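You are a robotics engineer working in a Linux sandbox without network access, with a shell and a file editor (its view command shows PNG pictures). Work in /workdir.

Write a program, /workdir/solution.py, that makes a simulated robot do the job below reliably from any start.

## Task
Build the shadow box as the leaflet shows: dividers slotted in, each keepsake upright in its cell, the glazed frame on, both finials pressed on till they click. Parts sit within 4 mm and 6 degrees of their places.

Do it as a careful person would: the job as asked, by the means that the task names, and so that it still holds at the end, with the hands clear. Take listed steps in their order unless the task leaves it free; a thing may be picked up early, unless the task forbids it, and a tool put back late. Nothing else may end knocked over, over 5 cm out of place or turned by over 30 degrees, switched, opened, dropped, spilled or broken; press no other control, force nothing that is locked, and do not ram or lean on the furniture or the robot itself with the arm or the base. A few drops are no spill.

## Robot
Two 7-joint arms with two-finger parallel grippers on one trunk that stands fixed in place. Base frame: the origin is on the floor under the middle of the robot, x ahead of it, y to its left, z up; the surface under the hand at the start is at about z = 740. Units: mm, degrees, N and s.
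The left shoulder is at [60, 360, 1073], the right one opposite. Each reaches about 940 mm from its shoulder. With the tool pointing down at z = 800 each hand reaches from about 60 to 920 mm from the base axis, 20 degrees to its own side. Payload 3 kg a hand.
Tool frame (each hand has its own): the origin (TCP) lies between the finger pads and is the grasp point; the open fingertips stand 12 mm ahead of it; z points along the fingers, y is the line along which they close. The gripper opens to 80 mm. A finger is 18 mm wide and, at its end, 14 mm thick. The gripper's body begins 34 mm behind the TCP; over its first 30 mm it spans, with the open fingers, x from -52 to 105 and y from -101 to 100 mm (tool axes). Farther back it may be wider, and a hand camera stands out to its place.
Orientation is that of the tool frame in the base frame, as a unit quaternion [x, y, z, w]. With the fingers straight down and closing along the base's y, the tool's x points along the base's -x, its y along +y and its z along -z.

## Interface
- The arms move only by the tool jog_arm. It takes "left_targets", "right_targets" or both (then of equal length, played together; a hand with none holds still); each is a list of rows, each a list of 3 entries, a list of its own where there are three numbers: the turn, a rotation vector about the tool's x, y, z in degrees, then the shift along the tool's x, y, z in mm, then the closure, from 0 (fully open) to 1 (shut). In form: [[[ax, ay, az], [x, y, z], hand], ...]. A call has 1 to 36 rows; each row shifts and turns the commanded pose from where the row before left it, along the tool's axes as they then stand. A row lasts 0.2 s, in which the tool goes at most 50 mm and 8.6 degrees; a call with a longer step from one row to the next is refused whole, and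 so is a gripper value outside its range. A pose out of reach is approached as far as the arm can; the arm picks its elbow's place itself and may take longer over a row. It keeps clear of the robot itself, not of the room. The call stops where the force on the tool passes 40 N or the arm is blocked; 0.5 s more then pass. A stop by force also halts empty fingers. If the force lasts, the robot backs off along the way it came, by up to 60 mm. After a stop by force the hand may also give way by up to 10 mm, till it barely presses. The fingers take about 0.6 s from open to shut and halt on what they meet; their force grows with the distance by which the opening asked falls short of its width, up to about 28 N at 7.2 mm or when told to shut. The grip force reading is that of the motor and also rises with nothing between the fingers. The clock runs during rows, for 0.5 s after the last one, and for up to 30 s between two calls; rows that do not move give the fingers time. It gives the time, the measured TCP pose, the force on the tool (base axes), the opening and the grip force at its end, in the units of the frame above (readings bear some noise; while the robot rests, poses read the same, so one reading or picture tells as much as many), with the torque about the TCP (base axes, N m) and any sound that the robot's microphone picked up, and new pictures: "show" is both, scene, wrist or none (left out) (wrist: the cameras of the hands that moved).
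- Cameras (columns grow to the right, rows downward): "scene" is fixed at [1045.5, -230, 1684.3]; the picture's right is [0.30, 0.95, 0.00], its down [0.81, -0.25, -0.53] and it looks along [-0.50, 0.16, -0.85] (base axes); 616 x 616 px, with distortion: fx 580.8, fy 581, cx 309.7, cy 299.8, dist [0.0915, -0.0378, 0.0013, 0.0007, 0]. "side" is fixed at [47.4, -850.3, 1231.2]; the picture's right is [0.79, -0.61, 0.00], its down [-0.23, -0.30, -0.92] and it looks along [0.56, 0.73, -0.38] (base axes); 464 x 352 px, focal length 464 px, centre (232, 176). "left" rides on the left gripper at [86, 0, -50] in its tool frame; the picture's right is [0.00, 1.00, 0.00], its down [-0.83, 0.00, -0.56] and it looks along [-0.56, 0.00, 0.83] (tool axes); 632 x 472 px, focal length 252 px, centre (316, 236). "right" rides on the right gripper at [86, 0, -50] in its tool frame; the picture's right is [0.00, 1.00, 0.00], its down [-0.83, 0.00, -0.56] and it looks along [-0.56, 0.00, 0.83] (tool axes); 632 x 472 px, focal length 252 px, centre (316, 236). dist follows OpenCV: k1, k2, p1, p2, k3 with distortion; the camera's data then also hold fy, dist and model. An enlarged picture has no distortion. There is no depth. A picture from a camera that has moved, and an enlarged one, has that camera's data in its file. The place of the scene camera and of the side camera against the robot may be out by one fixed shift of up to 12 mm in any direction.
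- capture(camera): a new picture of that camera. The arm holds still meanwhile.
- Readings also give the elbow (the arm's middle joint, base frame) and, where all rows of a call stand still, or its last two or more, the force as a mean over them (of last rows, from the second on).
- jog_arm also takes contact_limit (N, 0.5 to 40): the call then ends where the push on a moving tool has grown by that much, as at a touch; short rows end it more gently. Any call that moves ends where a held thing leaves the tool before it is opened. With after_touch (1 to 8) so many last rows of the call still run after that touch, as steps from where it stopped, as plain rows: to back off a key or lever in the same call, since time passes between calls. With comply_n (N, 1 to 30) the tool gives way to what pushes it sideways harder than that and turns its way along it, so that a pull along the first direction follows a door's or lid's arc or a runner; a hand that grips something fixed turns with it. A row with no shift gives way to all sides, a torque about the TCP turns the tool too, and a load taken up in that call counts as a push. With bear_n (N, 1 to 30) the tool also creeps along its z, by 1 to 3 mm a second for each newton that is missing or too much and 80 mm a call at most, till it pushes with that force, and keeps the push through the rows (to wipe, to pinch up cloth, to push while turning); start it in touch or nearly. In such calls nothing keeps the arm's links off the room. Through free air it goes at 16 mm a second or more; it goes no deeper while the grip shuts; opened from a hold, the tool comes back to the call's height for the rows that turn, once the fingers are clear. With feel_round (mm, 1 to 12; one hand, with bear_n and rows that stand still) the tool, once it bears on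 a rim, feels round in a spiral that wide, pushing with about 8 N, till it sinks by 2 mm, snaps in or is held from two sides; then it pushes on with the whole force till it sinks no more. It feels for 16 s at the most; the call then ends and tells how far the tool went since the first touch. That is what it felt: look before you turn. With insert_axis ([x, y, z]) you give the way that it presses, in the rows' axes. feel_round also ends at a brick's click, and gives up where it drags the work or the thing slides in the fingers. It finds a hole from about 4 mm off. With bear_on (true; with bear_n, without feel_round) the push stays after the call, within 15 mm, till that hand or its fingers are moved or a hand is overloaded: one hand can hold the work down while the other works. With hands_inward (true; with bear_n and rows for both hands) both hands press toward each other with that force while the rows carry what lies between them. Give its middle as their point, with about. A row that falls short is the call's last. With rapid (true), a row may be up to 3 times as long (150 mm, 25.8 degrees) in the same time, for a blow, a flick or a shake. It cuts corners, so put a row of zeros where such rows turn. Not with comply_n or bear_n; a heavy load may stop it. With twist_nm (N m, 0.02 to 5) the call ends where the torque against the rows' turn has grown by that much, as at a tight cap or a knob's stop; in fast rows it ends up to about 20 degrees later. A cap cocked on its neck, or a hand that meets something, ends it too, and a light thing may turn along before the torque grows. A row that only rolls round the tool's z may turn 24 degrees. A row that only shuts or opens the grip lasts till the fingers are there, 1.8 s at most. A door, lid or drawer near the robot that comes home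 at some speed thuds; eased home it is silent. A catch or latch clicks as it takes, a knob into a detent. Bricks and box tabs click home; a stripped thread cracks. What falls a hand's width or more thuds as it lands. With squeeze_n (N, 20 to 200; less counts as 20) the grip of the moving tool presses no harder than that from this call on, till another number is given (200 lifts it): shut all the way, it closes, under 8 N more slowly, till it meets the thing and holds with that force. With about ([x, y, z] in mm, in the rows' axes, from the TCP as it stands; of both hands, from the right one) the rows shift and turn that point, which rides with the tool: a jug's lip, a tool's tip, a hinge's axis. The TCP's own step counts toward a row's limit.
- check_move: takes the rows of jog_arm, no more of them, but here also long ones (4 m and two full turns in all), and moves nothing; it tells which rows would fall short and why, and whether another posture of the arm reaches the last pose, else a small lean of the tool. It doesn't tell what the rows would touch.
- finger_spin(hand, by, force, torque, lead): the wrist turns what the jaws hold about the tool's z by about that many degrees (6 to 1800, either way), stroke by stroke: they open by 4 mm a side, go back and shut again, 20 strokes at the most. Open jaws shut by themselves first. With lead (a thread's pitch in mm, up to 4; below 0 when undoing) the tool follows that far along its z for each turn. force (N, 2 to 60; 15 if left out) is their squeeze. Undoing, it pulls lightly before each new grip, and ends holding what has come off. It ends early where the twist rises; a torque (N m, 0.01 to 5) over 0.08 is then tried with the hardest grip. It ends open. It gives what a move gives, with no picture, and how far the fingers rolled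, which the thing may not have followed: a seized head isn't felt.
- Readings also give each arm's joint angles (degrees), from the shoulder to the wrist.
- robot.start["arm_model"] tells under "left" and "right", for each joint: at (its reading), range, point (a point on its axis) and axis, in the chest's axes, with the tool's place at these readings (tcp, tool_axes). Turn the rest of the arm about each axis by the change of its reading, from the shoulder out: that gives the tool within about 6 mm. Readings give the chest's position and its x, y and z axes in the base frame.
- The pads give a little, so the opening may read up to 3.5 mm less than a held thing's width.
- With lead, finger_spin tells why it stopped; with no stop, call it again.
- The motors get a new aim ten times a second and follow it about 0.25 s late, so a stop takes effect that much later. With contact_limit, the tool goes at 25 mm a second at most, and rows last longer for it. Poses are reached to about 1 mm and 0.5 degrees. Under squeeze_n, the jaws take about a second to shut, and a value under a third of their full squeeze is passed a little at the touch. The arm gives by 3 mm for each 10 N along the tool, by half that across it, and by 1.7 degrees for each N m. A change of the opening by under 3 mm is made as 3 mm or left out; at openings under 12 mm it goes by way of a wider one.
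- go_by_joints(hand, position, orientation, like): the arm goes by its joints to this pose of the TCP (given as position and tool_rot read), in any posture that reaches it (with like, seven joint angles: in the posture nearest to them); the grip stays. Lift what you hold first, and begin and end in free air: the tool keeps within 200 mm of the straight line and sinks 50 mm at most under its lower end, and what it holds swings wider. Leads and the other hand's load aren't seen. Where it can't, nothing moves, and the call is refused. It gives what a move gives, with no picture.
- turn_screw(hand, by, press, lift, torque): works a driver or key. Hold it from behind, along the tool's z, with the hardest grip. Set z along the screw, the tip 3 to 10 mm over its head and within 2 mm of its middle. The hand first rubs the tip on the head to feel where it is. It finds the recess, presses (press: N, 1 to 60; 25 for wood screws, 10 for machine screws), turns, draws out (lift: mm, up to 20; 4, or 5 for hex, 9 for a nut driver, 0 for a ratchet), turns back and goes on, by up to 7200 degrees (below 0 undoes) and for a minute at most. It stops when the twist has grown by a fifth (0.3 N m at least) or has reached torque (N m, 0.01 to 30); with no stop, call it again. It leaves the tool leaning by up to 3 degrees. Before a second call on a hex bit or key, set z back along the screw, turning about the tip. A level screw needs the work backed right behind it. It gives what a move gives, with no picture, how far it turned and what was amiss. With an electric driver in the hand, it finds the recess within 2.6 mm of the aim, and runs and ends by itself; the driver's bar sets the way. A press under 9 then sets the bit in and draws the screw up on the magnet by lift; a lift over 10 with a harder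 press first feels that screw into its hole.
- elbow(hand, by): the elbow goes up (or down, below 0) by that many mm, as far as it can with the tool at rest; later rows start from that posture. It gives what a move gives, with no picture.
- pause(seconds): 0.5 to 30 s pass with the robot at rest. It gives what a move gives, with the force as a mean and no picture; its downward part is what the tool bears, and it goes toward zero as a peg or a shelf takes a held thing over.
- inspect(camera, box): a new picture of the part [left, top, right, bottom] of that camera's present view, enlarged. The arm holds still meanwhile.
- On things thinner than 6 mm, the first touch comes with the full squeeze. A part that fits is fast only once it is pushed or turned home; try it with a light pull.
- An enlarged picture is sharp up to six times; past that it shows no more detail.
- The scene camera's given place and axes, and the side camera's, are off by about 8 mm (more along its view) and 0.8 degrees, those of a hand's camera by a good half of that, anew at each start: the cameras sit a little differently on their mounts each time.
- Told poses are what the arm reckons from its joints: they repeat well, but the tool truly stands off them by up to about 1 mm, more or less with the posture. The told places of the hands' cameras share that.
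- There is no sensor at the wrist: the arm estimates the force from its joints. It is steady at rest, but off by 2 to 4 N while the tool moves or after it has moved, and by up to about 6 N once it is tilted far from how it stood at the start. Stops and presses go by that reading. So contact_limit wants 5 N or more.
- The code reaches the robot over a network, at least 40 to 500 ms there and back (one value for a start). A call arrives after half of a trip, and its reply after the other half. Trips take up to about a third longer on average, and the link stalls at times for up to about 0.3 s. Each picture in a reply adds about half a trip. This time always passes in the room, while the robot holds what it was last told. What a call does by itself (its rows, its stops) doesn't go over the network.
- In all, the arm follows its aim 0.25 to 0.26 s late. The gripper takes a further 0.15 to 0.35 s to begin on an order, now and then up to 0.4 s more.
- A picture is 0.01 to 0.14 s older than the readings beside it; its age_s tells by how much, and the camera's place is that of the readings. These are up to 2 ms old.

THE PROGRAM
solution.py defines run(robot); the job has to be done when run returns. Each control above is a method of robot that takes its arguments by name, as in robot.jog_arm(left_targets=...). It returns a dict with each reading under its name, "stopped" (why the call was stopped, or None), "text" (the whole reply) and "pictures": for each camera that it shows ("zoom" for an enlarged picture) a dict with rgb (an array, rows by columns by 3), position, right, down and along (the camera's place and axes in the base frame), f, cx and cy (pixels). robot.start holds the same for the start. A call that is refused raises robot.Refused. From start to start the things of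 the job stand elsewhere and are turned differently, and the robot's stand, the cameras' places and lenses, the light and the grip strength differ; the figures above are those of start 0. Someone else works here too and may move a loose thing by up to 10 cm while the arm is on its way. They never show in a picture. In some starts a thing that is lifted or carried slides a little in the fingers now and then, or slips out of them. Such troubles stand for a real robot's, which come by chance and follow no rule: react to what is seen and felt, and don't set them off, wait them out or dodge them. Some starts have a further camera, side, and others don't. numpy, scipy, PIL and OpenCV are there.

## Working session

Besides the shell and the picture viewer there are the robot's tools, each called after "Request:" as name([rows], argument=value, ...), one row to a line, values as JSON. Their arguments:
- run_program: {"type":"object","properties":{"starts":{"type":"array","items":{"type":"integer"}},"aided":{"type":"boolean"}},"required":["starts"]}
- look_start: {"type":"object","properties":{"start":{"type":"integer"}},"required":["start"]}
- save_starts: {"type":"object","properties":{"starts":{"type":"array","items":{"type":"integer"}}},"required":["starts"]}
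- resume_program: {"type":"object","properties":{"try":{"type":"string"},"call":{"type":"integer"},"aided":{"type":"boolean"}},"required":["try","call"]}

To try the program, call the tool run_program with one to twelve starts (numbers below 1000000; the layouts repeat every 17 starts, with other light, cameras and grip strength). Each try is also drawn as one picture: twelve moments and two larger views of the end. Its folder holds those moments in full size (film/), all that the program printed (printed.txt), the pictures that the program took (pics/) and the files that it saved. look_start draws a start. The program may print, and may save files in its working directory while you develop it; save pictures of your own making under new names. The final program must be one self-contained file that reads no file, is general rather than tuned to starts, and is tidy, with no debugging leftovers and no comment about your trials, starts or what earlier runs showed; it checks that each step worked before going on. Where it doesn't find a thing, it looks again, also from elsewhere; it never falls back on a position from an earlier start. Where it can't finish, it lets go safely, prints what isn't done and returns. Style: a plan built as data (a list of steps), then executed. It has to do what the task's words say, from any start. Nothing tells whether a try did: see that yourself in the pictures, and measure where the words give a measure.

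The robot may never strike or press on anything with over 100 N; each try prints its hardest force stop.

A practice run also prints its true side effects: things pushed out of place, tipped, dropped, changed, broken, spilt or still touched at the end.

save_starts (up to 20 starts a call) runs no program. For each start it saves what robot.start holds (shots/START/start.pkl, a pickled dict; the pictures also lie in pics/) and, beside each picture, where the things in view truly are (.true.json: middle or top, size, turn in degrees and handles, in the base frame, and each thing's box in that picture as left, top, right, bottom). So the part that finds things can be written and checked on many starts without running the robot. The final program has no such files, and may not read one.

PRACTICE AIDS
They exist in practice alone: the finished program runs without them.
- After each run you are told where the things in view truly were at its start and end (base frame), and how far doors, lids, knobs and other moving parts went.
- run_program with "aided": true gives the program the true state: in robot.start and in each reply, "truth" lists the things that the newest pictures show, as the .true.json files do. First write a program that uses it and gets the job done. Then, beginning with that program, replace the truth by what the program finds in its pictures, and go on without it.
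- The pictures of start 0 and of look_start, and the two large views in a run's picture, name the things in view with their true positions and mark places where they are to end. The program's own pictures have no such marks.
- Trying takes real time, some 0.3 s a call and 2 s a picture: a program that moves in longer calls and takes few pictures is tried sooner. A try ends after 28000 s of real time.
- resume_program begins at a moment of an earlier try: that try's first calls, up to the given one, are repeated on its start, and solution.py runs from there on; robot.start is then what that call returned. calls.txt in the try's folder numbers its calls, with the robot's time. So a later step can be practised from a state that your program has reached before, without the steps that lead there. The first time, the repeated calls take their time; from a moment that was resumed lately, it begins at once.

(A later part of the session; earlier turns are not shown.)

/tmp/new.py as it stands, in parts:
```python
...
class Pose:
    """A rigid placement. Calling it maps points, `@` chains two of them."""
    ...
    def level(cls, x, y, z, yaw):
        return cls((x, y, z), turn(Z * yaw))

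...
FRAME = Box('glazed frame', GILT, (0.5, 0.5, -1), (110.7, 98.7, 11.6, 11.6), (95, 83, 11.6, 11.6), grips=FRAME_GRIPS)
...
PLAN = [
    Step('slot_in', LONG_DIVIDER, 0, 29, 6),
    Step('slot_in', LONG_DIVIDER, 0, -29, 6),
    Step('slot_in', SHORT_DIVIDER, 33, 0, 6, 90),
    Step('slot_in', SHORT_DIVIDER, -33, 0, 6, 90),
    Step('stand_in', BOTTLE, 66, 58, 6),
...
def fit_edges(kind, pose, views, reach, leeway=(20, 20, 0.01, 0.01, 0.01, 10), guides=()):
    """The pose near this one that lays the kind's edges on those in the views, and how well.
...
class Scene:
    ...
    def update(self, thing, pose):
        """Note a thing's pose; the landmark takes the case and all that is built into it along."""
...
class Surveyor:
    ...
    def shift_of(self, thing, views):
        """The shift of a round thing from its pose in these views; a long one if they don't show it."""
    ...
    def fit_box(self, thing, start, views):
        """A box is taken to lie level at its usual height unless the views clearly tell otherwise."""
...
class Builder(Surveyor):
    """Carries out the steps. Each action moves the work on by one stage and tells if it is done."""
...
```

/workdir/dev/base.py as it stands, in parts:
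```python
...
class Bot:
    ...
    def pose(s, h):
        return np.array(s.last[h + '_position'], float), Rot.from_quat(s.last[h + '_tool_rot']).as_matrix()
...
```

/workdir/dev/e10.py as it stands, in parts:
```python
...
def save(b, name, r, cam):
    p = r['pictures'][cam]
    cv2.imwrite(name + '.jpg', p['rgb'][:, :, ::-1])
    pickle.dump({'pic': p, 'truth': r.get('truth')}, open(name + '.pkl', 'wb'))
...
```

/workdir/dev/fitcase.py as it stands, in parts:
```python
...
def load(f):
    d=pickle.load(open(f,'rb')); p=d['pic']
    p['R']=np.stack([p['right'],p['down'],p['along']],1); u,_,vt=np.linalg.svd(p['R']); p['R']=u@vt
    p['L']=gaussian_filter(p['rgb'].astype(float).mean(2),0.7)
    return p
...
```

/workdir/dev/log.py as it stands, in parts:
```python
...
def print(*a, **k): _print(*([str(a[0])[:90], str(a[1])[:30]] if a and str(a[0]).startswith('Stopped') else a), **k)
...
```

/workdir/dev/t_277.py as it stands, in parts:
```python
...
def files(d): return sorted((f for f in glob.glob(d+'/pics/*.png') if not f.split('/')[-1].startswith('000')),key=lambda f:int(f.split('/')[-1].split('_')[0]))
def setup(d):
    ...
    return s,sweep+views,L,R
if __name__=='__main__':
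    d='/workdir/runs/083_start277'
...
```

View /tmp/ends.png

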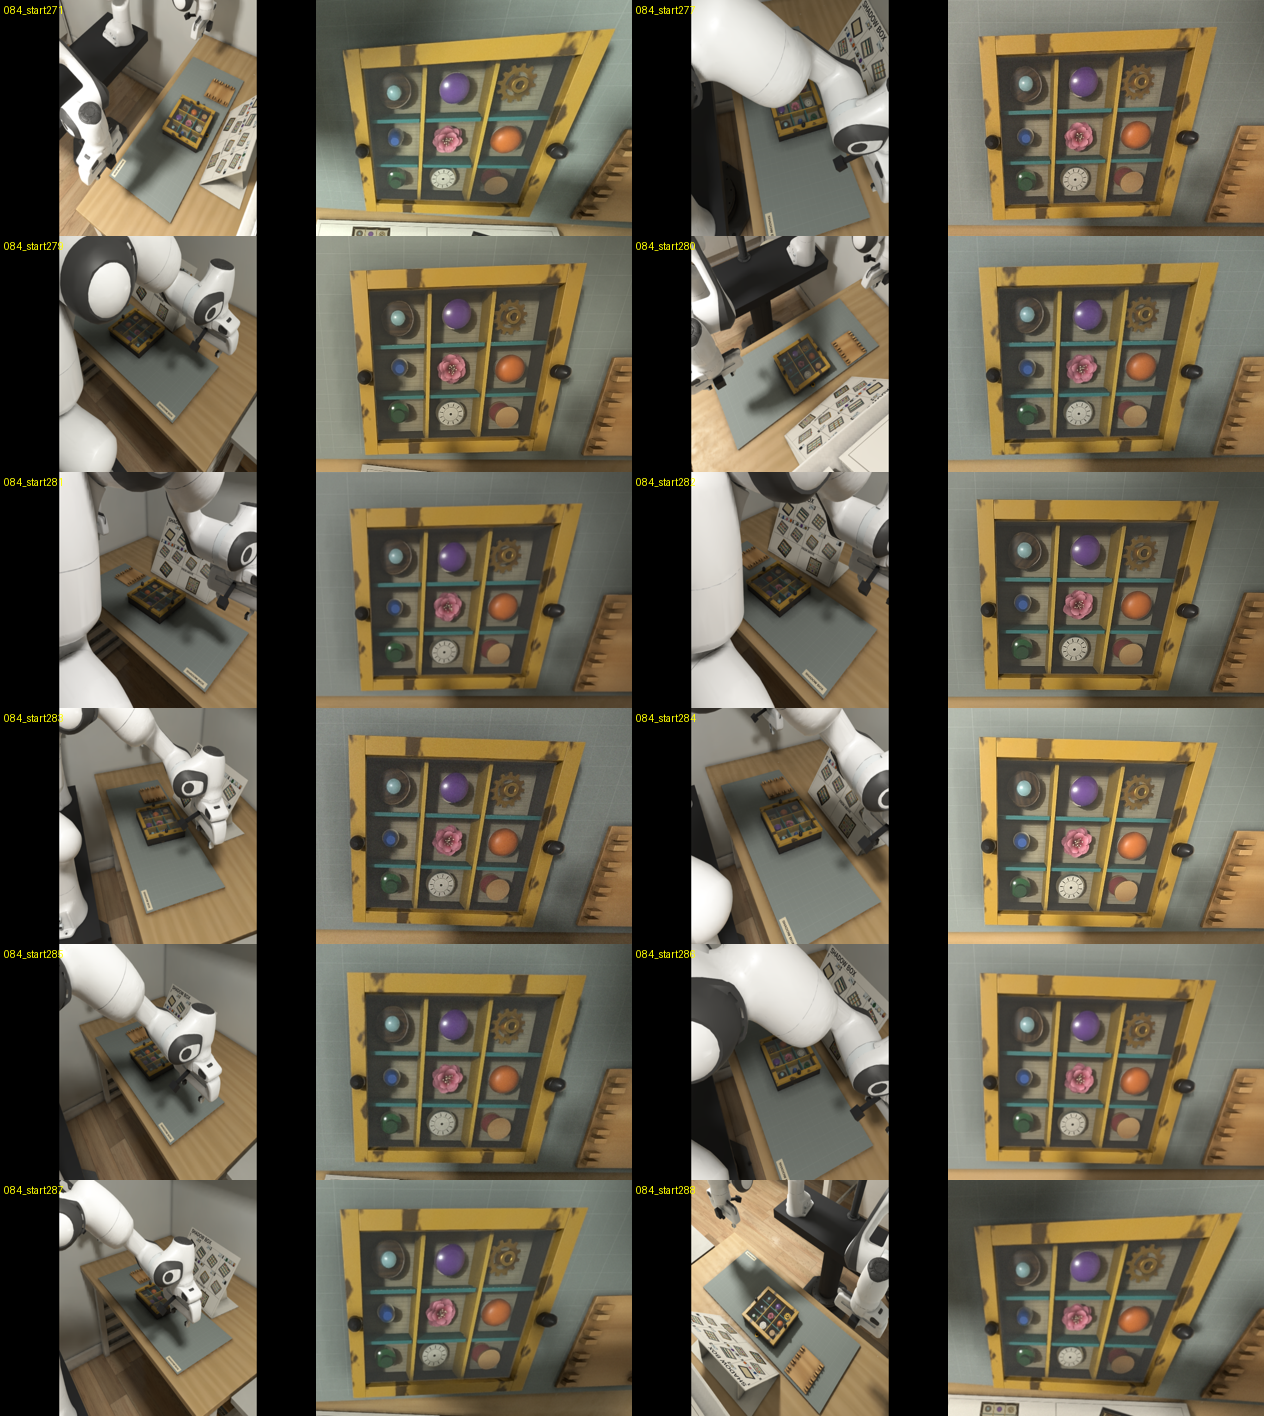

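```bash
cd /workdir && cat > dev/t_279.py <<'EOF'
import sys,warnings
warnings.filterwarnings('ignore')
D=sys.argv[1]
sys.path.insert(0,'/workdir/dev')
from t_277 import *
d='/workdir/runs/'+D
fs=files(d)
for f in fs[-90:]:
    j=json.load(open(f[:-4]+'.json')); p=np.array(j['position']); a=np.array(j['along'])
    c=np.array(j['right'])*(316-j['cx'])/j['f']+np.array(j['down'])*(236-j['cy'])/j['f']+a
    print(f.split('/')[-1],round(j['f']),p,'->',(p+c*(770-p[2])/c[2])[:2])
EOF
python dev/t_279.py 084_start279; ls runs/084_start279; awk '{print $4}' runs/084_start280/calls.txt | sort | uniq -c; awk 'NF>4' runs/084_start280/calls.txt | head
```

```text
586_zoom.png 417 [ 554.2  -72.3 1001.1] -> [571.9  15.6]
589_zoom.png 1053 [503.2  77.5 912.9] -> [584.6  -1. ]
591_zoom.png 1163 [554.7   2.2 952.6] -> [588.2  -3.5]
593_zoom.png 1055 [503.4 -72.7 912.4] -> [584.7  -5.7]
596_zoom.png 1055 [ 557.4 -130.1  869.1] -> [595.4  -7.6]
603_zoom.png 1082 [343.5 247.5 911.6] -> [425.6 179.1]
605_zoom.png 1190 [394.  172.4 952.1] -> [429.5 174.6]
607_zoom.png 1082 [344.2  97.8 912.1] -> [426.5 171. ]
611_zoom.png 338 [ 601.8   84.1 1001.3] -> [581.1  12.1]
613_zoom.png 338 [ 518.7  -40.3 1001.6] -> [578.8   6.7]
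616_zoom.png 792 [347.3 172.8 844.5] -> [425.8 174.2]
622_left.png 252 [519.2 118.  881.9] -> [581.7  74.6]
632_zoom.png 421 [ 554.1   78.  1001.5] -> [572.9 -19.3]
634_zoom.png 417 [ 554.   -72.1 1000.9] -> [573.1  25.1]
637_zoom.png 1076 [502.7 142.2 916.2] -> [586.2  72.1]
639_zoom.png 1198 [553.1  67.8 957. ] -> [588.2  70. ]
641_zoom.png 1076 [502.8  -7.1 917. ] -> [586.3  68. ]
645_zoom.png 1082 [435.5 229.8 910.6] -> [515.1 161.4]
647_zoom.png 1198 [485.1 155.3 951.2] -> [519.  157.1]
649_zoom.png 1076 [435.1  80.7 910.7] -> [515.6 151.9]
653_zoom.png 429 [ 552.9   76.6 1000.8] -> [575.2 -16.9]
655_zoom.png 430 [ 556.8  -73.8 1001.2] -> [574.5  26.4]
658_zoom.png 788 [437.  156.3 842.6] -> [514.1 157.6]
663_left.png 252 [447.2 -65.7 887.9] -> [528.  -64.5]
674_zoom.png 420 [ 555.4   77.1 1000.7] -> [573.8 -19.5]
676_zoom.png 421 [ 555.7  -73.  1000.8] -> [574.  25.]
679_zoom.png 1072 [447.1  10.9 916. ] -> [530.9 -60.7]
681_zoom.png 1189 [498.6 -64.4 956.6] -> [532.2 -63. ]
683_zoom.png 1072 [ 447.5 -140.1  915.5] -> [531.  -64.8]
688_zoom.png 1044 [424.  -72.9 909.4] -> [ 503.6 -149.7]
690_zoom.png 1166 [ 475.3 -147.2  950. ] -> [ 507.3 -152.9]
692_zoom.png 1053 [ 424.1 -222.7  909.4] -> [ 503.5 -156.4]
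697_zoom.png 336 [ 517.2   40.  1001.1] -> [579.6  -0.5]
699_zoom.png 336 [ 608.6  -79.  1000.8] -> [584.9  -7. ]
702_zoom.png 834 [ 459.8 -214.7  840.9] -> [ 512. -153.]
707_right.png 252 [463.  -52.2 881.5] -> [523.5  -5.4]
717_zoom.png 408 [ 555.2   77.6 1001. ] -> [572.  -30.7]
719_zoom.png 407 [ 554.8  -72.3 1000.4] -> [571.5  13.3]
722_zoom.png 1053 [445.8  75.3 915.5] -> [529.7  -6. ]
724_zoom.png 1166 [496.8   0.4 955.5] -> [530.4  -6.4]
726_zoom.png 1062 [445.6 -75.  916.2] -> [529.5  -6.7]
729_zoom.png 1053 [557.6 -89.5 904.6] -> [ 634.7 -164.9]
731_zoom.png 1171 [ 608.7 -164.2  945.2] -> [ 640.6 -170.9]
733_zoom.png 1055 [ 557.8 -238.8  904.6] -> [ 635.1 -176.8]
737_zoom.png 420 [ 552.8   75.5 1000.5] -> [575.9 -32.9]
740_zoom.png 420 [ 558.1  -74.2 1000.5] -> [574.5  16. ]
746_zoom.png 725 [ 559.2 -165.9  829.4] -> [ 630.3 -171.1]
751_right.png 252 [442.   62.9 877.8] -> [515.   64.6]
762_zoom.png 405 [ 554.6   77.2 1000. ] -> [573.  -27.5]
764_zoom.png 407 [554.8 -72.9 999.8] -> [573.9  12.6]
767_zoom.png 1048 [444.7 141.  909. ] -> [524.7  62.8]
769_zoom.png 1163 [495.3  65.8 949.7] -> [528.9  58.8]
771_zoom.png 1053 [444.5  -9.6 909.1] -> [524.4  55.4]
774_zoom.png 407 [ 555.3   76.8 1000.3] -> [573.2 -28.8]
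776_zoom.png 409 [554.9 -73.9 999.9] -> [573.8  12.8]
780_zoom.png 344 [ 613.7 -277.4  988.2] -> [ 633.9 -347.5]
783_zoom.png 344 [ 614.  -427.8  987.6] -> [ 634.  -376.8]
789_zoom.png 374 [516.3 -36.  999.7] -> [606.  -19.1]
791_zoom.png 378 [ 666.6  -31.3 1000.6] -> [574.9 -18.5]
798_right.png 252 [ 533.  -305.4  829.6] -> [ 570.9 -289.4]
811_zoom.png 422 [ 555.7   77.2 1024. ] -> [575.1 -38. ]
813_zoom.png 426 [ 556.9  -72.1 1024.5] -> [575.7  18.6]
816_zoom.png 420 [ 555.4   78.2 1023.7] -> [573.1 -37.3]
818_zoom.png 422 [ 555.5  -72.4 1023.9] -> [573.4  17.5]
821_zoom.png 1062 [347.7  15.7 908.2] -> [426.2 -59.7]
824_zoom.png 1171 [398.8 -59.1 948.6] -> [431.3 -65.4]
826_zoom.png 1069 [ 347.9 -134.3  908.7] -> [426.6 -69.4]
828_zoom.png 1062 [ 398.8 -189.3  863.9] -> [435.5 -74.2]
832_zoom.png 434 [ 552.7   75.9 1023.7] -> [575.9 -35. ]
834_zoom.png 436 [ 558.1  -73.9 1024.3] -> [574.2  20.5]
837_zoom.png 739 [347.3 -59.8 835.1] -> [422.  -66.1]
842_right.png 252 [ 507.4 -103.1  875.8] -> [ 578.5 -100.6]
856_zoom.png 417 [ 555.1   76.8 1023.9] -> [573.1 -39.9]
858_zoom.png 420 [ 555.1  -73.1 1023.8] -> [573.4  16.3]
861_zoom.png 1053 [506.2 -25.7 954.8] -> [ 611.2 -128.4]
864_zoom.png 1171 [ 557.  -100.7  994.6] -> [ 598.7 -108.3]
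866_zoom.png 1062 [ 506.2 -176.3  954.5] -> [612.6 -89.5]
878_zoom.png 1053 [ 341.7 -102.6  907.1] -> [ 419.8 -179.5]
880_zoom.png 1178 [ 392.1 -177.8  948.1] -> [ 425.1 -185.2]
882_zoom.png 1062 [ 341.3 -252.8  907.6] -> [ 420.4 -189.5]
884_zoom.png 1055 [ 391.6 -307.8  862.7] -> [ 429.9 -194. ]
888_zoom.png 433 [ 550.8   75.3 1023.9] -> [574.2 -36.4]
890_zoom.png 436 [ 556.2  -74.7 1024. ] -> [573.3  18.8]
894_zoom.png 741 [ 340.3 -179.4  834.9] -> [ 415.2 -185.2]
899_right.png 252 [498.3 102.5 887. ] -> [577.4 105.7]
914_zoom.png 423 [ 552.9   78.1 1024.2] -> [571.8 -37.7]
916_zoom.png 425 [ 553.3  -72.1 1024.2] -> [571.7  16.9]
919_zoom.png 1048 [498.2 180.  952.7] -> [604.6  77.7]
921_zoom.png 1166 [549.3 105.7 993.8] -> [591.5  96.6]
923_zoom.png 1055 [499.   30.9 953.8] -> [605.1 115.6]
calls.txt
film
film.png
pics
printed.txt
solution.py
     46 capture
    135 check_move
      4 elbow
    253 inspect
    676 jog_arm
```

```bash
cd /workdir && cat > dev/t_279b.py <<'EOF'
import sys,warnings
warnings.filterwarnings('ignore')
sys.path.insert(0,'/workdir/dev')
from t_277 import *
d='/workdir/runs/084_start279'
s0,views,L,R=setup(d)
b=Builder.__new__(Builder); b.scene=s0.scene; sc=b.scene
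for part,step in list(zip(sc.parts,PLAN))[:13]: part.place=step.place
sc.update(sc.case,sc.case.pose)
def audit(ns):
    best=None
    for arm in (L,R):
        vs=[load(d+f'/pics/{n}_zoom.png',arm) for n in ns]
        lm=sc.landmark; p=b.fit_box(lm,lm.pose,vs)
        if p is None: continue
        q=fit_edges(lm.kind,p,vs,3)[1]
        if not best or q>best[0]: best=q,p,vs,arm
    q,p,vs,arm=best; sc.update(sc.landmark,p)
    ks=sc.parts[4:13]
    sh=np.array([b.shift_of(k,vs) for k in ks])
    print(ns,arm.name,'q %.2f'%q,'case',sc.case.pose.p,round(sc.case.pose.yaw,2))
    print('   dx',sh[:,0],'\n   dy',sh[:,1],'\n   after median',np.linalg.norm(sh-np.clip(np.median(sh,0),-1.2,1.2),axis=1))
    print('   abs',[tuple((k.pose.p+v)[:2].round(1).tolist()) for k,v in zip(ks,sh)])
print([k.kind.name for k in sc.parts[4:13]])
for ns in ((762,764),(774,776),(789,791)): audit(ns)
sc.frame.place=PLAN[13].place; sc.frame.pose=sc.case.pose@sc.frame.place
for ns in ((811,813),(816,818),(832,834),(856,858),(888,890),(914,916)): audit(ns)
Image.fromarray(np.vstack([np.hstack([np.array(Image.open(d+f'/pics/{n}_zoom.png').convert('RGB')) for n in r]) for r in ((776,818),(858,916))])).save('/tmp/m.png')
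EOF
cp solution.py /tmp/new.py; python dev/t_279b.py
```

```text
['ink bottle', 'watch face', 'cotton reel', 'thimble', 'rose', 'toadstool', 'nest', 'china knob', 'cog']
(762, 764) right q 0.76 case [590.    2.2 748. ] 91.45
   dx [ 0.9 -1.4  2.   1.5  0.4  2.9  2.9 -0.9 -0.1] 
   dy [-5.2 -1.4  5.   0.7 -2.   7.4 -2.8  1.1  0.6] 
   after median [5.7 3.  4.6 0.7 2.6 7.1 3.9 1.9 1. ]
   abs [(531.3, 61.6), (530.7, -0.7), (535.7, -60.2), (589.9, 68.9), (590.4, 0.2), (594.6, -56.4), (649.2, 66.9), (647.1, 4.8), (649.6, -61.7)]
(774, 776) right q 0.79 case [590.2   2.3 748. ] 91.45
   dx [ 0.9 -1.3  1.4  2.8  0.4  1.1  3.5 -0.7 -0. ] 
   dy [-5.  -1.6  5.1  1.3 -2.  -0.7 -4.   1.6  0.5] 
   after median [4.3 2.3 5.8 2.8 1.3 0.2 4.2 2.8 1.5]
   abs [(531.4, 61.8), (530.9, -0.8), (535.3, -60.1), (591.3, 69.6), (590.6, 0.3), (592.9, -64.4), (650.0, 65.7), (647.5, 5.3), (649.8, -61.7)]
(789, 791) right q 0.59 case [589.9   2.7 748. ] 91.41
   dx [ 3.1 -3.6  1.2 -1.9  0.3 -4.2  1.   0.3 -0.2] 
   dy [-4.  -0.2  0.   5.7 -2.3  6.6  1.8  0.1  0.2] 
   after median [4.9 3.9 1.  6.1 2.4 7.9 1.8 0.  0.5]
   abs [(533.4, 63.3), (528.4, 1.1), (534.8, -64.7), (586.3, 74.4), (590.2, 0.4), (587.3, -56.7), (647.3, 71.9), (648.2, 4.2), (649.3, -61.6)]
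(811, 813) right q 0.88 case [590.4   3.7 748. ] 91.49
   dx [ 0.3 -1.4  0.2  1.9 -0.2  2.2  3.  -1.1  3.4] 
   dy [-5.3 -2.8  1.5  4.2 -3.1  3.9  2.1 -0.1 -2.3] 
   after median [5.2 3.2 1.6 4.6 3.  4.5 3.5 1.4 3.8]
   abs [(531.0, 62.9), (531.0, -0.6), (534.4, -62.3), (590.6, 73.9), (590.2, 0.6), (594.3, -58.3), (649.7, 73.3), (647.3, 5.1), (653.5, -63.0)]
(816, 818) right q 0.82 case [590.5   3.3 748. ] 91.48
   dx [ 0.6 -1.4 -0.3  1.9  0.1  2.7  2.9 -1.3  3.6] 
   dy [-5.4 -2.3  2.2  2.6 -2.6  3.7  2.3  0.6 -1.3] 
   after median [6.  3.5 1.9 2.3 3.2 3.7 2.9 2.  3.5]
   abs [(531.4, 62.4), (531.1, -0.5), (533.9, -61.9), (590.7, 71.9), (590.6, 0.7), (594.9, -59.0), (649.7, 73.1), (647.1, 5.4), (653.8, -62.4)]
(832, 834) right q 0.83 case [590.4   3.2 748. ] 91.5
   dx [ 0.5 -1.6 -0.3  1.4  0.2  2.6  2.9 -1.   3.7] 
   dy [-4.5 -2.3  2.4  2.7 -3.1  3.8  2.3  0.4 -0.4] 
   after median [5.  3.4 2.1 2.4 3.5 4.  3.1 1.5 3.4]
   abs [(531.2, 63.1), (530.8, -0.6), (533.9, -62.0), (590.1, 71.8), (590.6, 0.1), (594.8, -59.0), (649.6, 73.0), (647.4, 5.1), (653.9, -61.7)]
(856, 858) right q 0.83 case [589.1   2.8 748. ] 91.36
   dx [ 0.  -2.6  0.   2.7 -0.   1.9  4.8 -1.2  0. ] 
   dy [ 0.  -2.   0.   3.3 -2.3  5.8  3.1 -0.2  0. ] 
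   after median [50.   3.3 50.   4.3  2.3  6.1  5.7  1.2 50. ]
   abs [(529.6, 67.4), (528.5, -0.5), (532.7, -64.6), (590.3, 72.1), (589.1, 0.5), (592.6, -57.3), (650.4, 73.2), (645.9, 4.0), (648.7, -61.8)]
(888, 890) right q 0.80 case [589.5   2.7 748. ] 91.42
   dx [ 0.  -2.7 -0.8  2.7 -0.   1.3  4.7 -1.5  0. ] 
   dy [ 0.  -1.9  1.8  3.6 -2.3  4.4  3.1 -0.2  0. ] 
   after median [50.   3.4  2.   4.5  2.3  4.6  5.7  1.5 50. ]
   abs [(529.9, 67.3), (528.8, -0.6), (532.3, -62.9), (590.6, 72.3), (589.5, 0.5), (592.4, -58.8), (650.5, 73.3), (645.9, 4.0), (649.1, -61.8)]
(914, 916) right q 0.80 case [588.2   2.4 748. ] 91.8
   dx [ 2.  -2.2  0.3  2.4 -0.   0.5  4.3 -1.3  0. ] 
   dy [-4.6 -2.1  1.3  3.7 -2.3  3.9  3.2  0.1  0. ] 
   after median [ 5.   3.4  1.1  4.1  2.4  3.8  5.   1.6 50. ]
   abs [(530.2, 62.0), (528.0, -1.5), (532.6, -64.1), (588.5, 72.1), (588.2, 0.1), (590.7, -59.6), (648.4, 73.4), (644.9, 4.4), (648.3, -61.7)]
```

View /tmp/m.png

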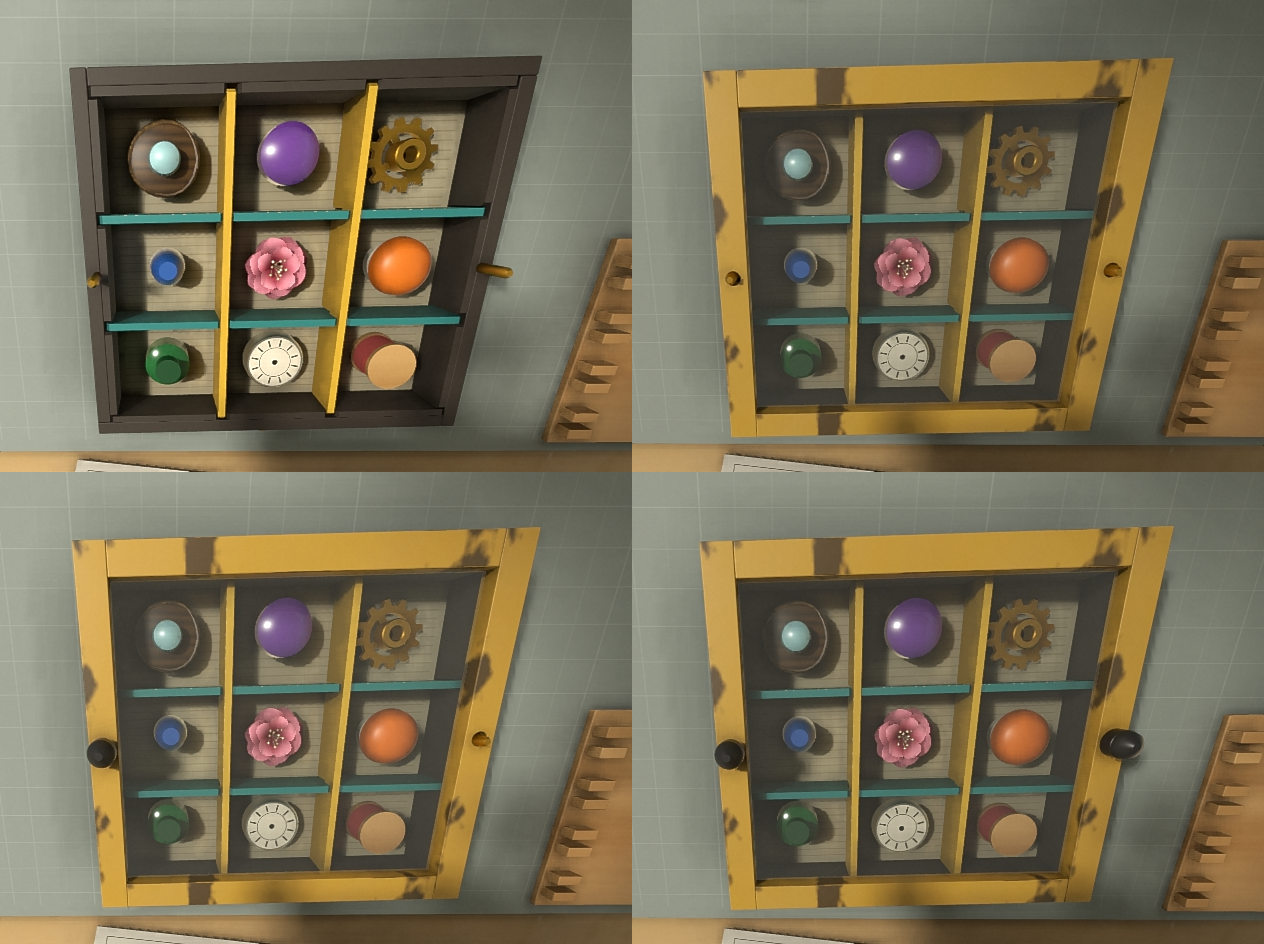

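```bash
cd /workdir && sed -i 's/^sc.update(sc.case,sc.case.pose)/sc.update(sc.case,sc.case.pose@Pose.level(0,0,0,180*(sc.case.pose.yaw>0)))/' dev/t_279b.py && python dev/t_279b.py | grep -v abs; sed -n 790,879p runs/084_start279/calls.txt | awk '{printf "%s:%s %s | ", $1,$2,$4}'; cat dev/t_jolt.py | head -40; cat dev/kick.py | head -30
```

```text
['ink bottle', 'watch face', 'cotton reel', 'thimble', 'rose', 'toadstool', 'nest', 'china knob', 'cog']
(762, 764) right q 0.76 case [590.    2.2 748. ] -88.55
   dx [-0.3  0.5  0.3 -1.   0.4  0.4 -0.3 -0.8 -0.1] 
   dy [ 0.5  1.2  0.4  1.4 -2.   0.2  0.9 -0.8 -1.2] 
   after median [0.2 1.  0.4 1.3 2.5 0.6 0.5 1.4 1.6]
(774, 776) right q 0.79 case [590.2   2.3 748. ] -88.55
   dx [-0.2  0.5  0.3 -0.9  0.4  0.4 -0.4 -0.9 -0. ] 
   dy [ 0.4  1.2  0.3  1.3 -2.1  0.3  0.7 -0.8 -1.2] 
   after median [0.3 1.1 0.3 1.3 2.4 0.4 0.5 1.4 1.5]
(789, 791) right q 0.58 case [589.9   2.7 748. ] -88.59
   dx [-0.3  0.7 -0.  -1.1  0.3  0.1 -0.3 -1.1  0.3] 
   dy [ 0.1  1.   0.4  1.2 -2.3 -0.1  0.3 -1.2 -1.3] 
   after median [0.3 1.2 0.3 1.5 2.5 0.3 0.3 1.7 1.5]
(811, 813) right q 0.88 case [590.4   3.7 748. ] -88.51
   dx [-0.7  0.4 -0.1 -1.4 -0.2  0.2 -0.4 -1.2 -0.1] 
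   dy [-0.8  0.1 -0.8  0.2 -3.1 -0.9 -0.2 -2.  -2.3] 
   after median [0.5 1.1 0.1 1.6 2.3 0.3 0.7 1.6 1.5]
(816, 818) right q 0.82 case [590.5   3.3 748. ] -88.52
   dx [-0.6  0.2 -0.  -1.3  0.1  0.1 -0.3 -1.3 -0.3] 
   dy [-0.4  0.4 -0.6  0.4 -2.6 -0.7  0.1 -1.7 -2.1] 
   after median [0.4 1.1 0.3 1.4 2.1 0.4 0.7 1.5 1.5]
(832, 834) right q 0.83 case [590.4   3.2 748. ] -88.5
   dx [-0.7  0.4 -0.  -1.4  0.2  0.2 -0.4 -1.2 -0.1] 
   dy [-0.4  0.3 -0.6  0.3 -3.1 -0.8  0.  -1.8 -2.1] 
   after median [0.6 1.  0.1 1.6 2.5 0.4 0.7 1.6 1.5]
(856, 858) right q 0.83 case [589.1   2.8 748. ] -88.64
   dx [-3.6  0.3  1.9 -3.1 -0.2  1.   0.1 -2.1  1.5] 
   dy [-2.4 -0.2 -0.   0.3 -2.2 -0.4 -0.1 -1.4 -2.1] 
   after median [4.3 0.2 1.8 3.3 1.9 0.9 0.3 2.5 2.2]
(888, 890) right q 0.80 case [589.5   2.7 748. ] -88.58
   dx [-3.7  0.2  1.9 -3.  -0.   1.   0.3 -2.1  1.6] 
   dy [-2.3 -0.3  0.1  0.4 -2.3 -0.4 -0.1 -1.4 -2. ] 
   after median [4.3 0.1 1.8 3.3 1.8 0.8 0.3 2.5 2.1]
(914, 916) right q 0.80 case [588.2   2.4 748. ] -88.2
   dx [-3.6  0.1  2.  -3.1 -0.2  1.   0.2 -2.2  1.5] 
   dy [-2.2 -0.1  0.2  0.4 -2.2 -0.4  0.1 -1.3 -2. ] 
   after median [4.2 0.2 1.9 3.4 1.9 0.8 0.4 2.5 2.2]
790:1268.0 jog_arm | 791:1269.4 jog_arm | 792:1277.2 jog_arm | 793:1283.8 jog_arm | 794:1285.1 jog_arm | 795:1286.3 jog_arm | 796:1288.1 jog_arm | 797:1288.2 check_move | 798:1291.5 jog_arm | 799:1291.6 inspect | 800:1294.1 jog_arm | 801:1294.2 inspect | 802:1294.5 check_move | 803:1296.5 jog_arm | 804:1296.6 inspect | 805:1298.6 jog_arm | 806:1298.7 inspect | 807:1300.8 jog_arm | 808:1300.9 inspect | 809:1302.8 check_move | 810:1306.2 jog_arm | 811:1307.5 jog_arm | 812:1308.9 jog_arm | 813:1310.3 jog_arm | 814:1311.7 jog_arm | 815:1313.4 jog_arm | 816:1316.2 jog_arm | 817:1318.0 jog_arm | 818:1318.1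 check_move | 819:1321.1 jog_arm | 820:1321.2 inspect | 821:1323.2 jog_arm | 822:1323.3 inspect | 823:1325.3 jog_arm | 824:1325.4 inspect | 825:1329.1 jog_arm | 826:1329.2 inspect | 827:1332.2 check_move | 828:1332.3 check_move | 829:1335.8 jog_arm | 830:1335.9 inspect | 831:1338.4 jog_arm | 832:1338.5 inspect | 833:1343.3 jog_arm | 834:1344.7 jog_arm | 835:1346.1 jog_arm | 836:1346.2 inspect | 837:1348.5 jog_arm | 838:1350.0 jog_arm | 839:1351.2 jog_arm | 840:1355.2 jog_arm | 841:1355.3 capture | 842:1356.2 jog_arm | 843:1357.8 jog_arm | 844:1359.2 jog_arm | 845:1360.5 jog_arm | 846:1361.9 jog_arm | 847:1363.4 jog_arm | 848:1371.2 jog_arm | 849:1377.8 jog_arm | 850:1378.8 jog_arm | 851:1380.0 jog_arm | 852:1381.8 jog_arm | 853:1381.9 check_move | 854:1384.9 jog_arm | 855:1385.0 inspect | 856:1387.4 jog_arm | 857:1387.5 inspect | 858:1387.8 check_move | 859:1390.6 jog_arm | 860:1390.7 inspect | 861:1392.8 jog_arm | 862:1392.8 inspect | 863:1395.0 jog_arm | 864:1395.0 inspect | 865:1399.4 jog_arm | 866:1401.0 jog_arm | 867:1401.1 check_move | 868:1404.9 jog_arm | 869:1406.3 jog_arm | 870:1407.7 jog_arm | 871:1409.0 jog_arm | 872:1410.4 jog_arm | 873:1412.2 jog_arm | 874:1415.0 jog_arm | 875:1416.7 jog_arm | 876:1417.5 jog_arm | 877:1418.3 jog_arm | 878:1420.7 jog_arm | 879:1422.2 jog_arm | import glob,re,numpy as np
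np.set_printoptions(suppress=True,precision=1,linewidth=200)
for f in sorted(glob.glob('runs/*/log.txt')):
    L=open(f).read().split('\n'); groups=[]; cur=[]; ev=[]
    for l in L:
        m=re.match(r'\[(\d+)\]\s+shift_of (.*?) (\[.*\]|UNSEEN)',l)
        if m:
            v=np.array([float(x) for x in m[3].strip('[]').split()]) if m[3]!='UNSEEN' else np.array([np.nan]*2)
            if cur and cur[-1][0]!=int(m[1]): cur=[]
            cur.append((int(m[1]),v))
            if len(cur)==9: groups.append((cur[0][0],np.array([c[1] for c in cur]),ev)); ev=[]; cur=[]
        elif 'STEP' in l or 'transfer' in l or 'jog' in l or 'misplacement' in l or 'align' in l: ev.append(l)
    for a,b in zip(groups,groups[1:]):
        e=b[2]
        if any('lay on' in x for x in e) and not any('stand in' in x for x in e):
            d=b[1]-a[1]; d=d-np.nanmedian(d,0); m=np.nanmax(np.linalg.norm(d,axis=1))
            tr=[x for x in e if 'transfer' in x][-1]; jg=[x for x in e if 'jog' in x]
            print(f.split('/')[1],b[0],f'{m:.1f}',tr.split()[2],re.search(r'grip \[(.*?)\]',tr)[1].split(),len(jg),re.search(r'F \[.*?\]',jg[-1])[0],'TOUCH' in jg[-1],[x for x in e if 'misplacement' in x][-1].split('misplacement')[1])
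import pickle, sys, glob, re, numpy as np
np.set_printoptions(suppress=True, precision=1, linewidth=220)
KEEP=('bottle','watch','reel','thimble','rose','toadstool','nest','knob','cog')
for d in sys.argv[1:]:
    try: L=pickle.load(open(f'{d}/log.pkl','rb'))
    except Exception as e: continue
    V=[v for v in L['views'] if v.get('truth')]
    if not V or 14 not in L['states']: continue
    marks=[L['states'][k][0] for k in (13,14,15) if k in L['states']]+[10**6]
    def state(n):
        T={}
        for v in V:
            if v['n']<=n:
                for t in v['truth']: T[t['name']]=t
        return T
    S=[state(n) for n in marks]; out=[]
    for a,b in zip(S,S[1:]):
        ca,cb=[[t for k,t in s.items() if 'case' in k][0] for s in (a,b)]
        dc=np.array(cb['centre'])-ca['centre']; dy=np.radians(cb['yaw']-ca['yaw'])
        mv=[]
        for k in a:
            if any(w in k for w in KEEP):
                e=np.array(b[k]['centre'])-a[k]['centre']-dc
                mv.append((np.linalg.norm(e),k.split()[-1],b[k]['yaw']-a[k]['yaw']))
        m=max(mv); y=max(mv,key=lambda x:abs(x[2]))
        out.append(f'case {dc[:2]} {np.degrees(dy):3.0f} max {m[0]:.1f} {m[1][:5]:5s} yaw {y[2]:3.0f}')
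    print(d[5:], ' | '.join(out))
```

```bash
cd /workdir && cat > dev/t_finjolt.py <<'EOF'
import sys,warnings,re
warnings.filterwarnings('ignore')
PAT=sys.argv[1:]
sys.path.insert(0,'/workdir/dev')
from t_277 import *
def num(f): return int(f.split('/')[-1].split('_')[0])
def one(d):
  try:
    r=setup(d)
    if not r: return d+' skip'
    s0,views,L,R=r
    b=Builder.__new__(Builder); b.scene=sc=s0.scene
    for part,step in list(zip(sc.parts,PLAN))[:14]: part.place=step.place
    case=sc.case.pose@Pose.level(0,0,0,180*(sc.case.pose.yaw>0))
    sc.update(sc.frame,case@sc.frame.place)
    fs=files(d); J=[json.load(open(f[:-4]+'.json')) for f in fs]
    calls=[l.split() for l in open(d+'/calls.txt')]
    shots=[i for i,c in enumerate(calls) if c[3] in('inspect','capture')]
    assert len(shots)==len(fs),(len(shots),len(fs))
    T=np.array([float(c[1]) for c in calls]); dur=np.diff(T,prepend=0)
    pairs=[]; i=len(fs)-1
    while i>len(fs)-70:
        if all('zoom' in fs[k] and J[k]['f']<480 for k in (i,i-1)): pairs.append((i-1,i)); i-=2
        else: i-=1
    rows=[]
    for pr in pairs:
        best=None
        for arm in (L,R):
            vs=[load(fs[k],arm) for k in pr]
            p,q=fit_edges(FRAME,sc.frame.pose,vs,14)
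            if not best or q>best[0]: best=q,p,vs,arm
        q,p,vs,arm=best
        if q<0.55: break
        sc.update(sc.frame,p)
        rows.append((pr,np.array([b.shift_of(k,vs) for k in sc.parts[4:13]]),sc.case.pose,arm.name))
    rows=rows[::-1]; out=[]
    for a,c in zip(rows,rows[1:]):
        e=c[1]-a[1]; ok=np.abs(e[:,2])<1; e=e[ok]; e=e-np.median(e,0)
        lo,hi=shots[a[0][1]],shots[c[0][0]]
        seg=calls[lo:hi]
        cap=[k for k in range(lo,hi) if calls[k][3]=='capture']
        what='set' if cap else 'prs' if hi-lo>32 else '-'
        if cap: what+='~'*int((dur[cap[0]:hi]>7).sum())
        if what!='-': out.append(f"{what:5s} {np.linalg.norm(e,axis=1).max():.1f} (case {np.linalg.norm(c[2].p-a[2].p):.1f} {c[2].yaw-a[2].yaw:4.1f})")
    return d[-12:]+' '+' | '.join(out)
  except Exception as e: return d+' '+repr(e)
if __name__=='__main__':
    with Pool(2) as p:
        for l in p.imap(one,sorted(sum((glob.glob(f'/workdir/runs/{x}*') for x in PAT),[]))): print(l,flush=True)
EOF
time python dev/t_finjolt.py 082 083 084
```

```text
082_start257 set   0.5 (case 0.3 -0.0) | set   0.5 (case 0.3  0.1)
082_start258 set   1.0 (case 0.7 -0.0) | set   1.3 (case 0.8 -0.0)
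082_start259 
082_start260 set   0.3 (case 0.3  0.0) | set   0.4 (case 0.4  0.0)
082_start261 set   0.5 (case 0.1  0.1) | prs   0.4 (case 0.3 -0.1) | set   0.3 (case 0.1  0.0)
082_start262 set   0.3 (case 0.3  0.0) | set   0.2 (case 0.5 -0.0)
082_start263 set   0.3 (case 0.0 -0.1) | set~  0.4 (case 0.3  0.0) | set~  0.3 (case 0.8  0.1)
082_start264 
082_start265 set   0.2 (case 0.0  0.0) | set   0.3 (case 0.0 -0.0)
082_start266 set   0.4 (case 0.1  0.1) | prs   0.2 (case 0.7  0.1) | set   0.6 (case 0.2  0.0)
082_start267 set~  0.7 (case 0.9 -0.2) | prs   0.7 (case 0.2  0.1) | set   0.2 (case 1.6 -0.2)
082_start268 set   0.4 (case 0.1 -0.0) | set~  0.3 (case 0.7 -0.2)
083_start259 set   0.5 (case 0.1  0.0) | prs   0.3 (case 0.0  0.0) | set   0.4 (case 0.1 -0.1)
083_start264 set   0.4 (case 0.6 -0.1) | set   3.2 (case 0.1  0.0)
083_start269 set   0.2 (case 0.3  0.0) | set   0.5 (case 0.6 -0.2)
083_start270 set~  0.2 (case 0.2 -0.2) | set   1.4 (case 0.2  0.0)
083_start271 set   0.5 (case 0.4 -0.1) | set   0.3 (case 0.4  0.1)
083_start272 set   0.3 (case 0.3 -0.1) | set   0.3 (case 0.1  0.1)
083_start273 set   0.4 (case 0.1  0.1) | set   0.3 (case 0.2  0.0)
083_start274 set   0.2 (case 0.1  0.0) | set~  0.3 (case 0.4 -0.1)
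083_start275 set   0.8 (case 0.2  0.0) | set   1.1 (case 0.4 -0.1)
083_start276 set   0.2 (case 0.1  0.0) | prs   0.2 (case 0.4  0.0) | set   0.3 (case 0.2  0.0)
083_start277 
083_start278 set   0.2 (case 0.3 -0.0) | prs   0.5 (case 0.3  0.0) | set   0.4 (case 0.2 -0.0)
084_start271 set   0.4 (case 0.1  0.0) | prs   0.8 (case 1.2  0.3) | set   0.4 (case 0.2  0.0)
084_start277 set   0.3 (case 0.1  0.0) | set~~ 0.3 (case 0.3  0.1) | set~~ 0.4 (case 1.7  0.7)
084_start279 set~  3.4 (case 1.3 -0.1) | set~  0.2 (case 1.3  0.4)
084_start280 set~  0.9 (case 0.2 -0.0) | set   0.2 (case 0.3  0.0)
084_start281 
084_start282 set   0.2 (case 0.1  0.0) | prs   0.2 (case 0.2  0.0) | set~  0.1 (case 1.2  0.2)
084_start283 set   0.2 (case 0.2 -0.0) | set   0.2 (case 0.1 -0.0)
084_start284 set   0.6 (case 0.2  0.0) | prs   0.5 (case 0.5  0.1) | set   0.2 (case 0.1  0.0)
084_start285 set   0.4 (case 0.2 -0.1) | set   0.4 (case 0.2  0.0)
084_start286 set   0.3 (case 0.2 -0.0) | set   0.3 (case 0.2  0.0)
084_start287 set~  0.2 (case 0.3  0.1) | prs   0.3 (case 0.2  0.0) | set   3.4 (case 0.2  0.1)
084_start288 set   2.4 (case 0.1  0.0) | set   0.4 (case 0.1  0.1)
real	4m12.316s
user	8m5.923s
sys	0m2.428s
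```

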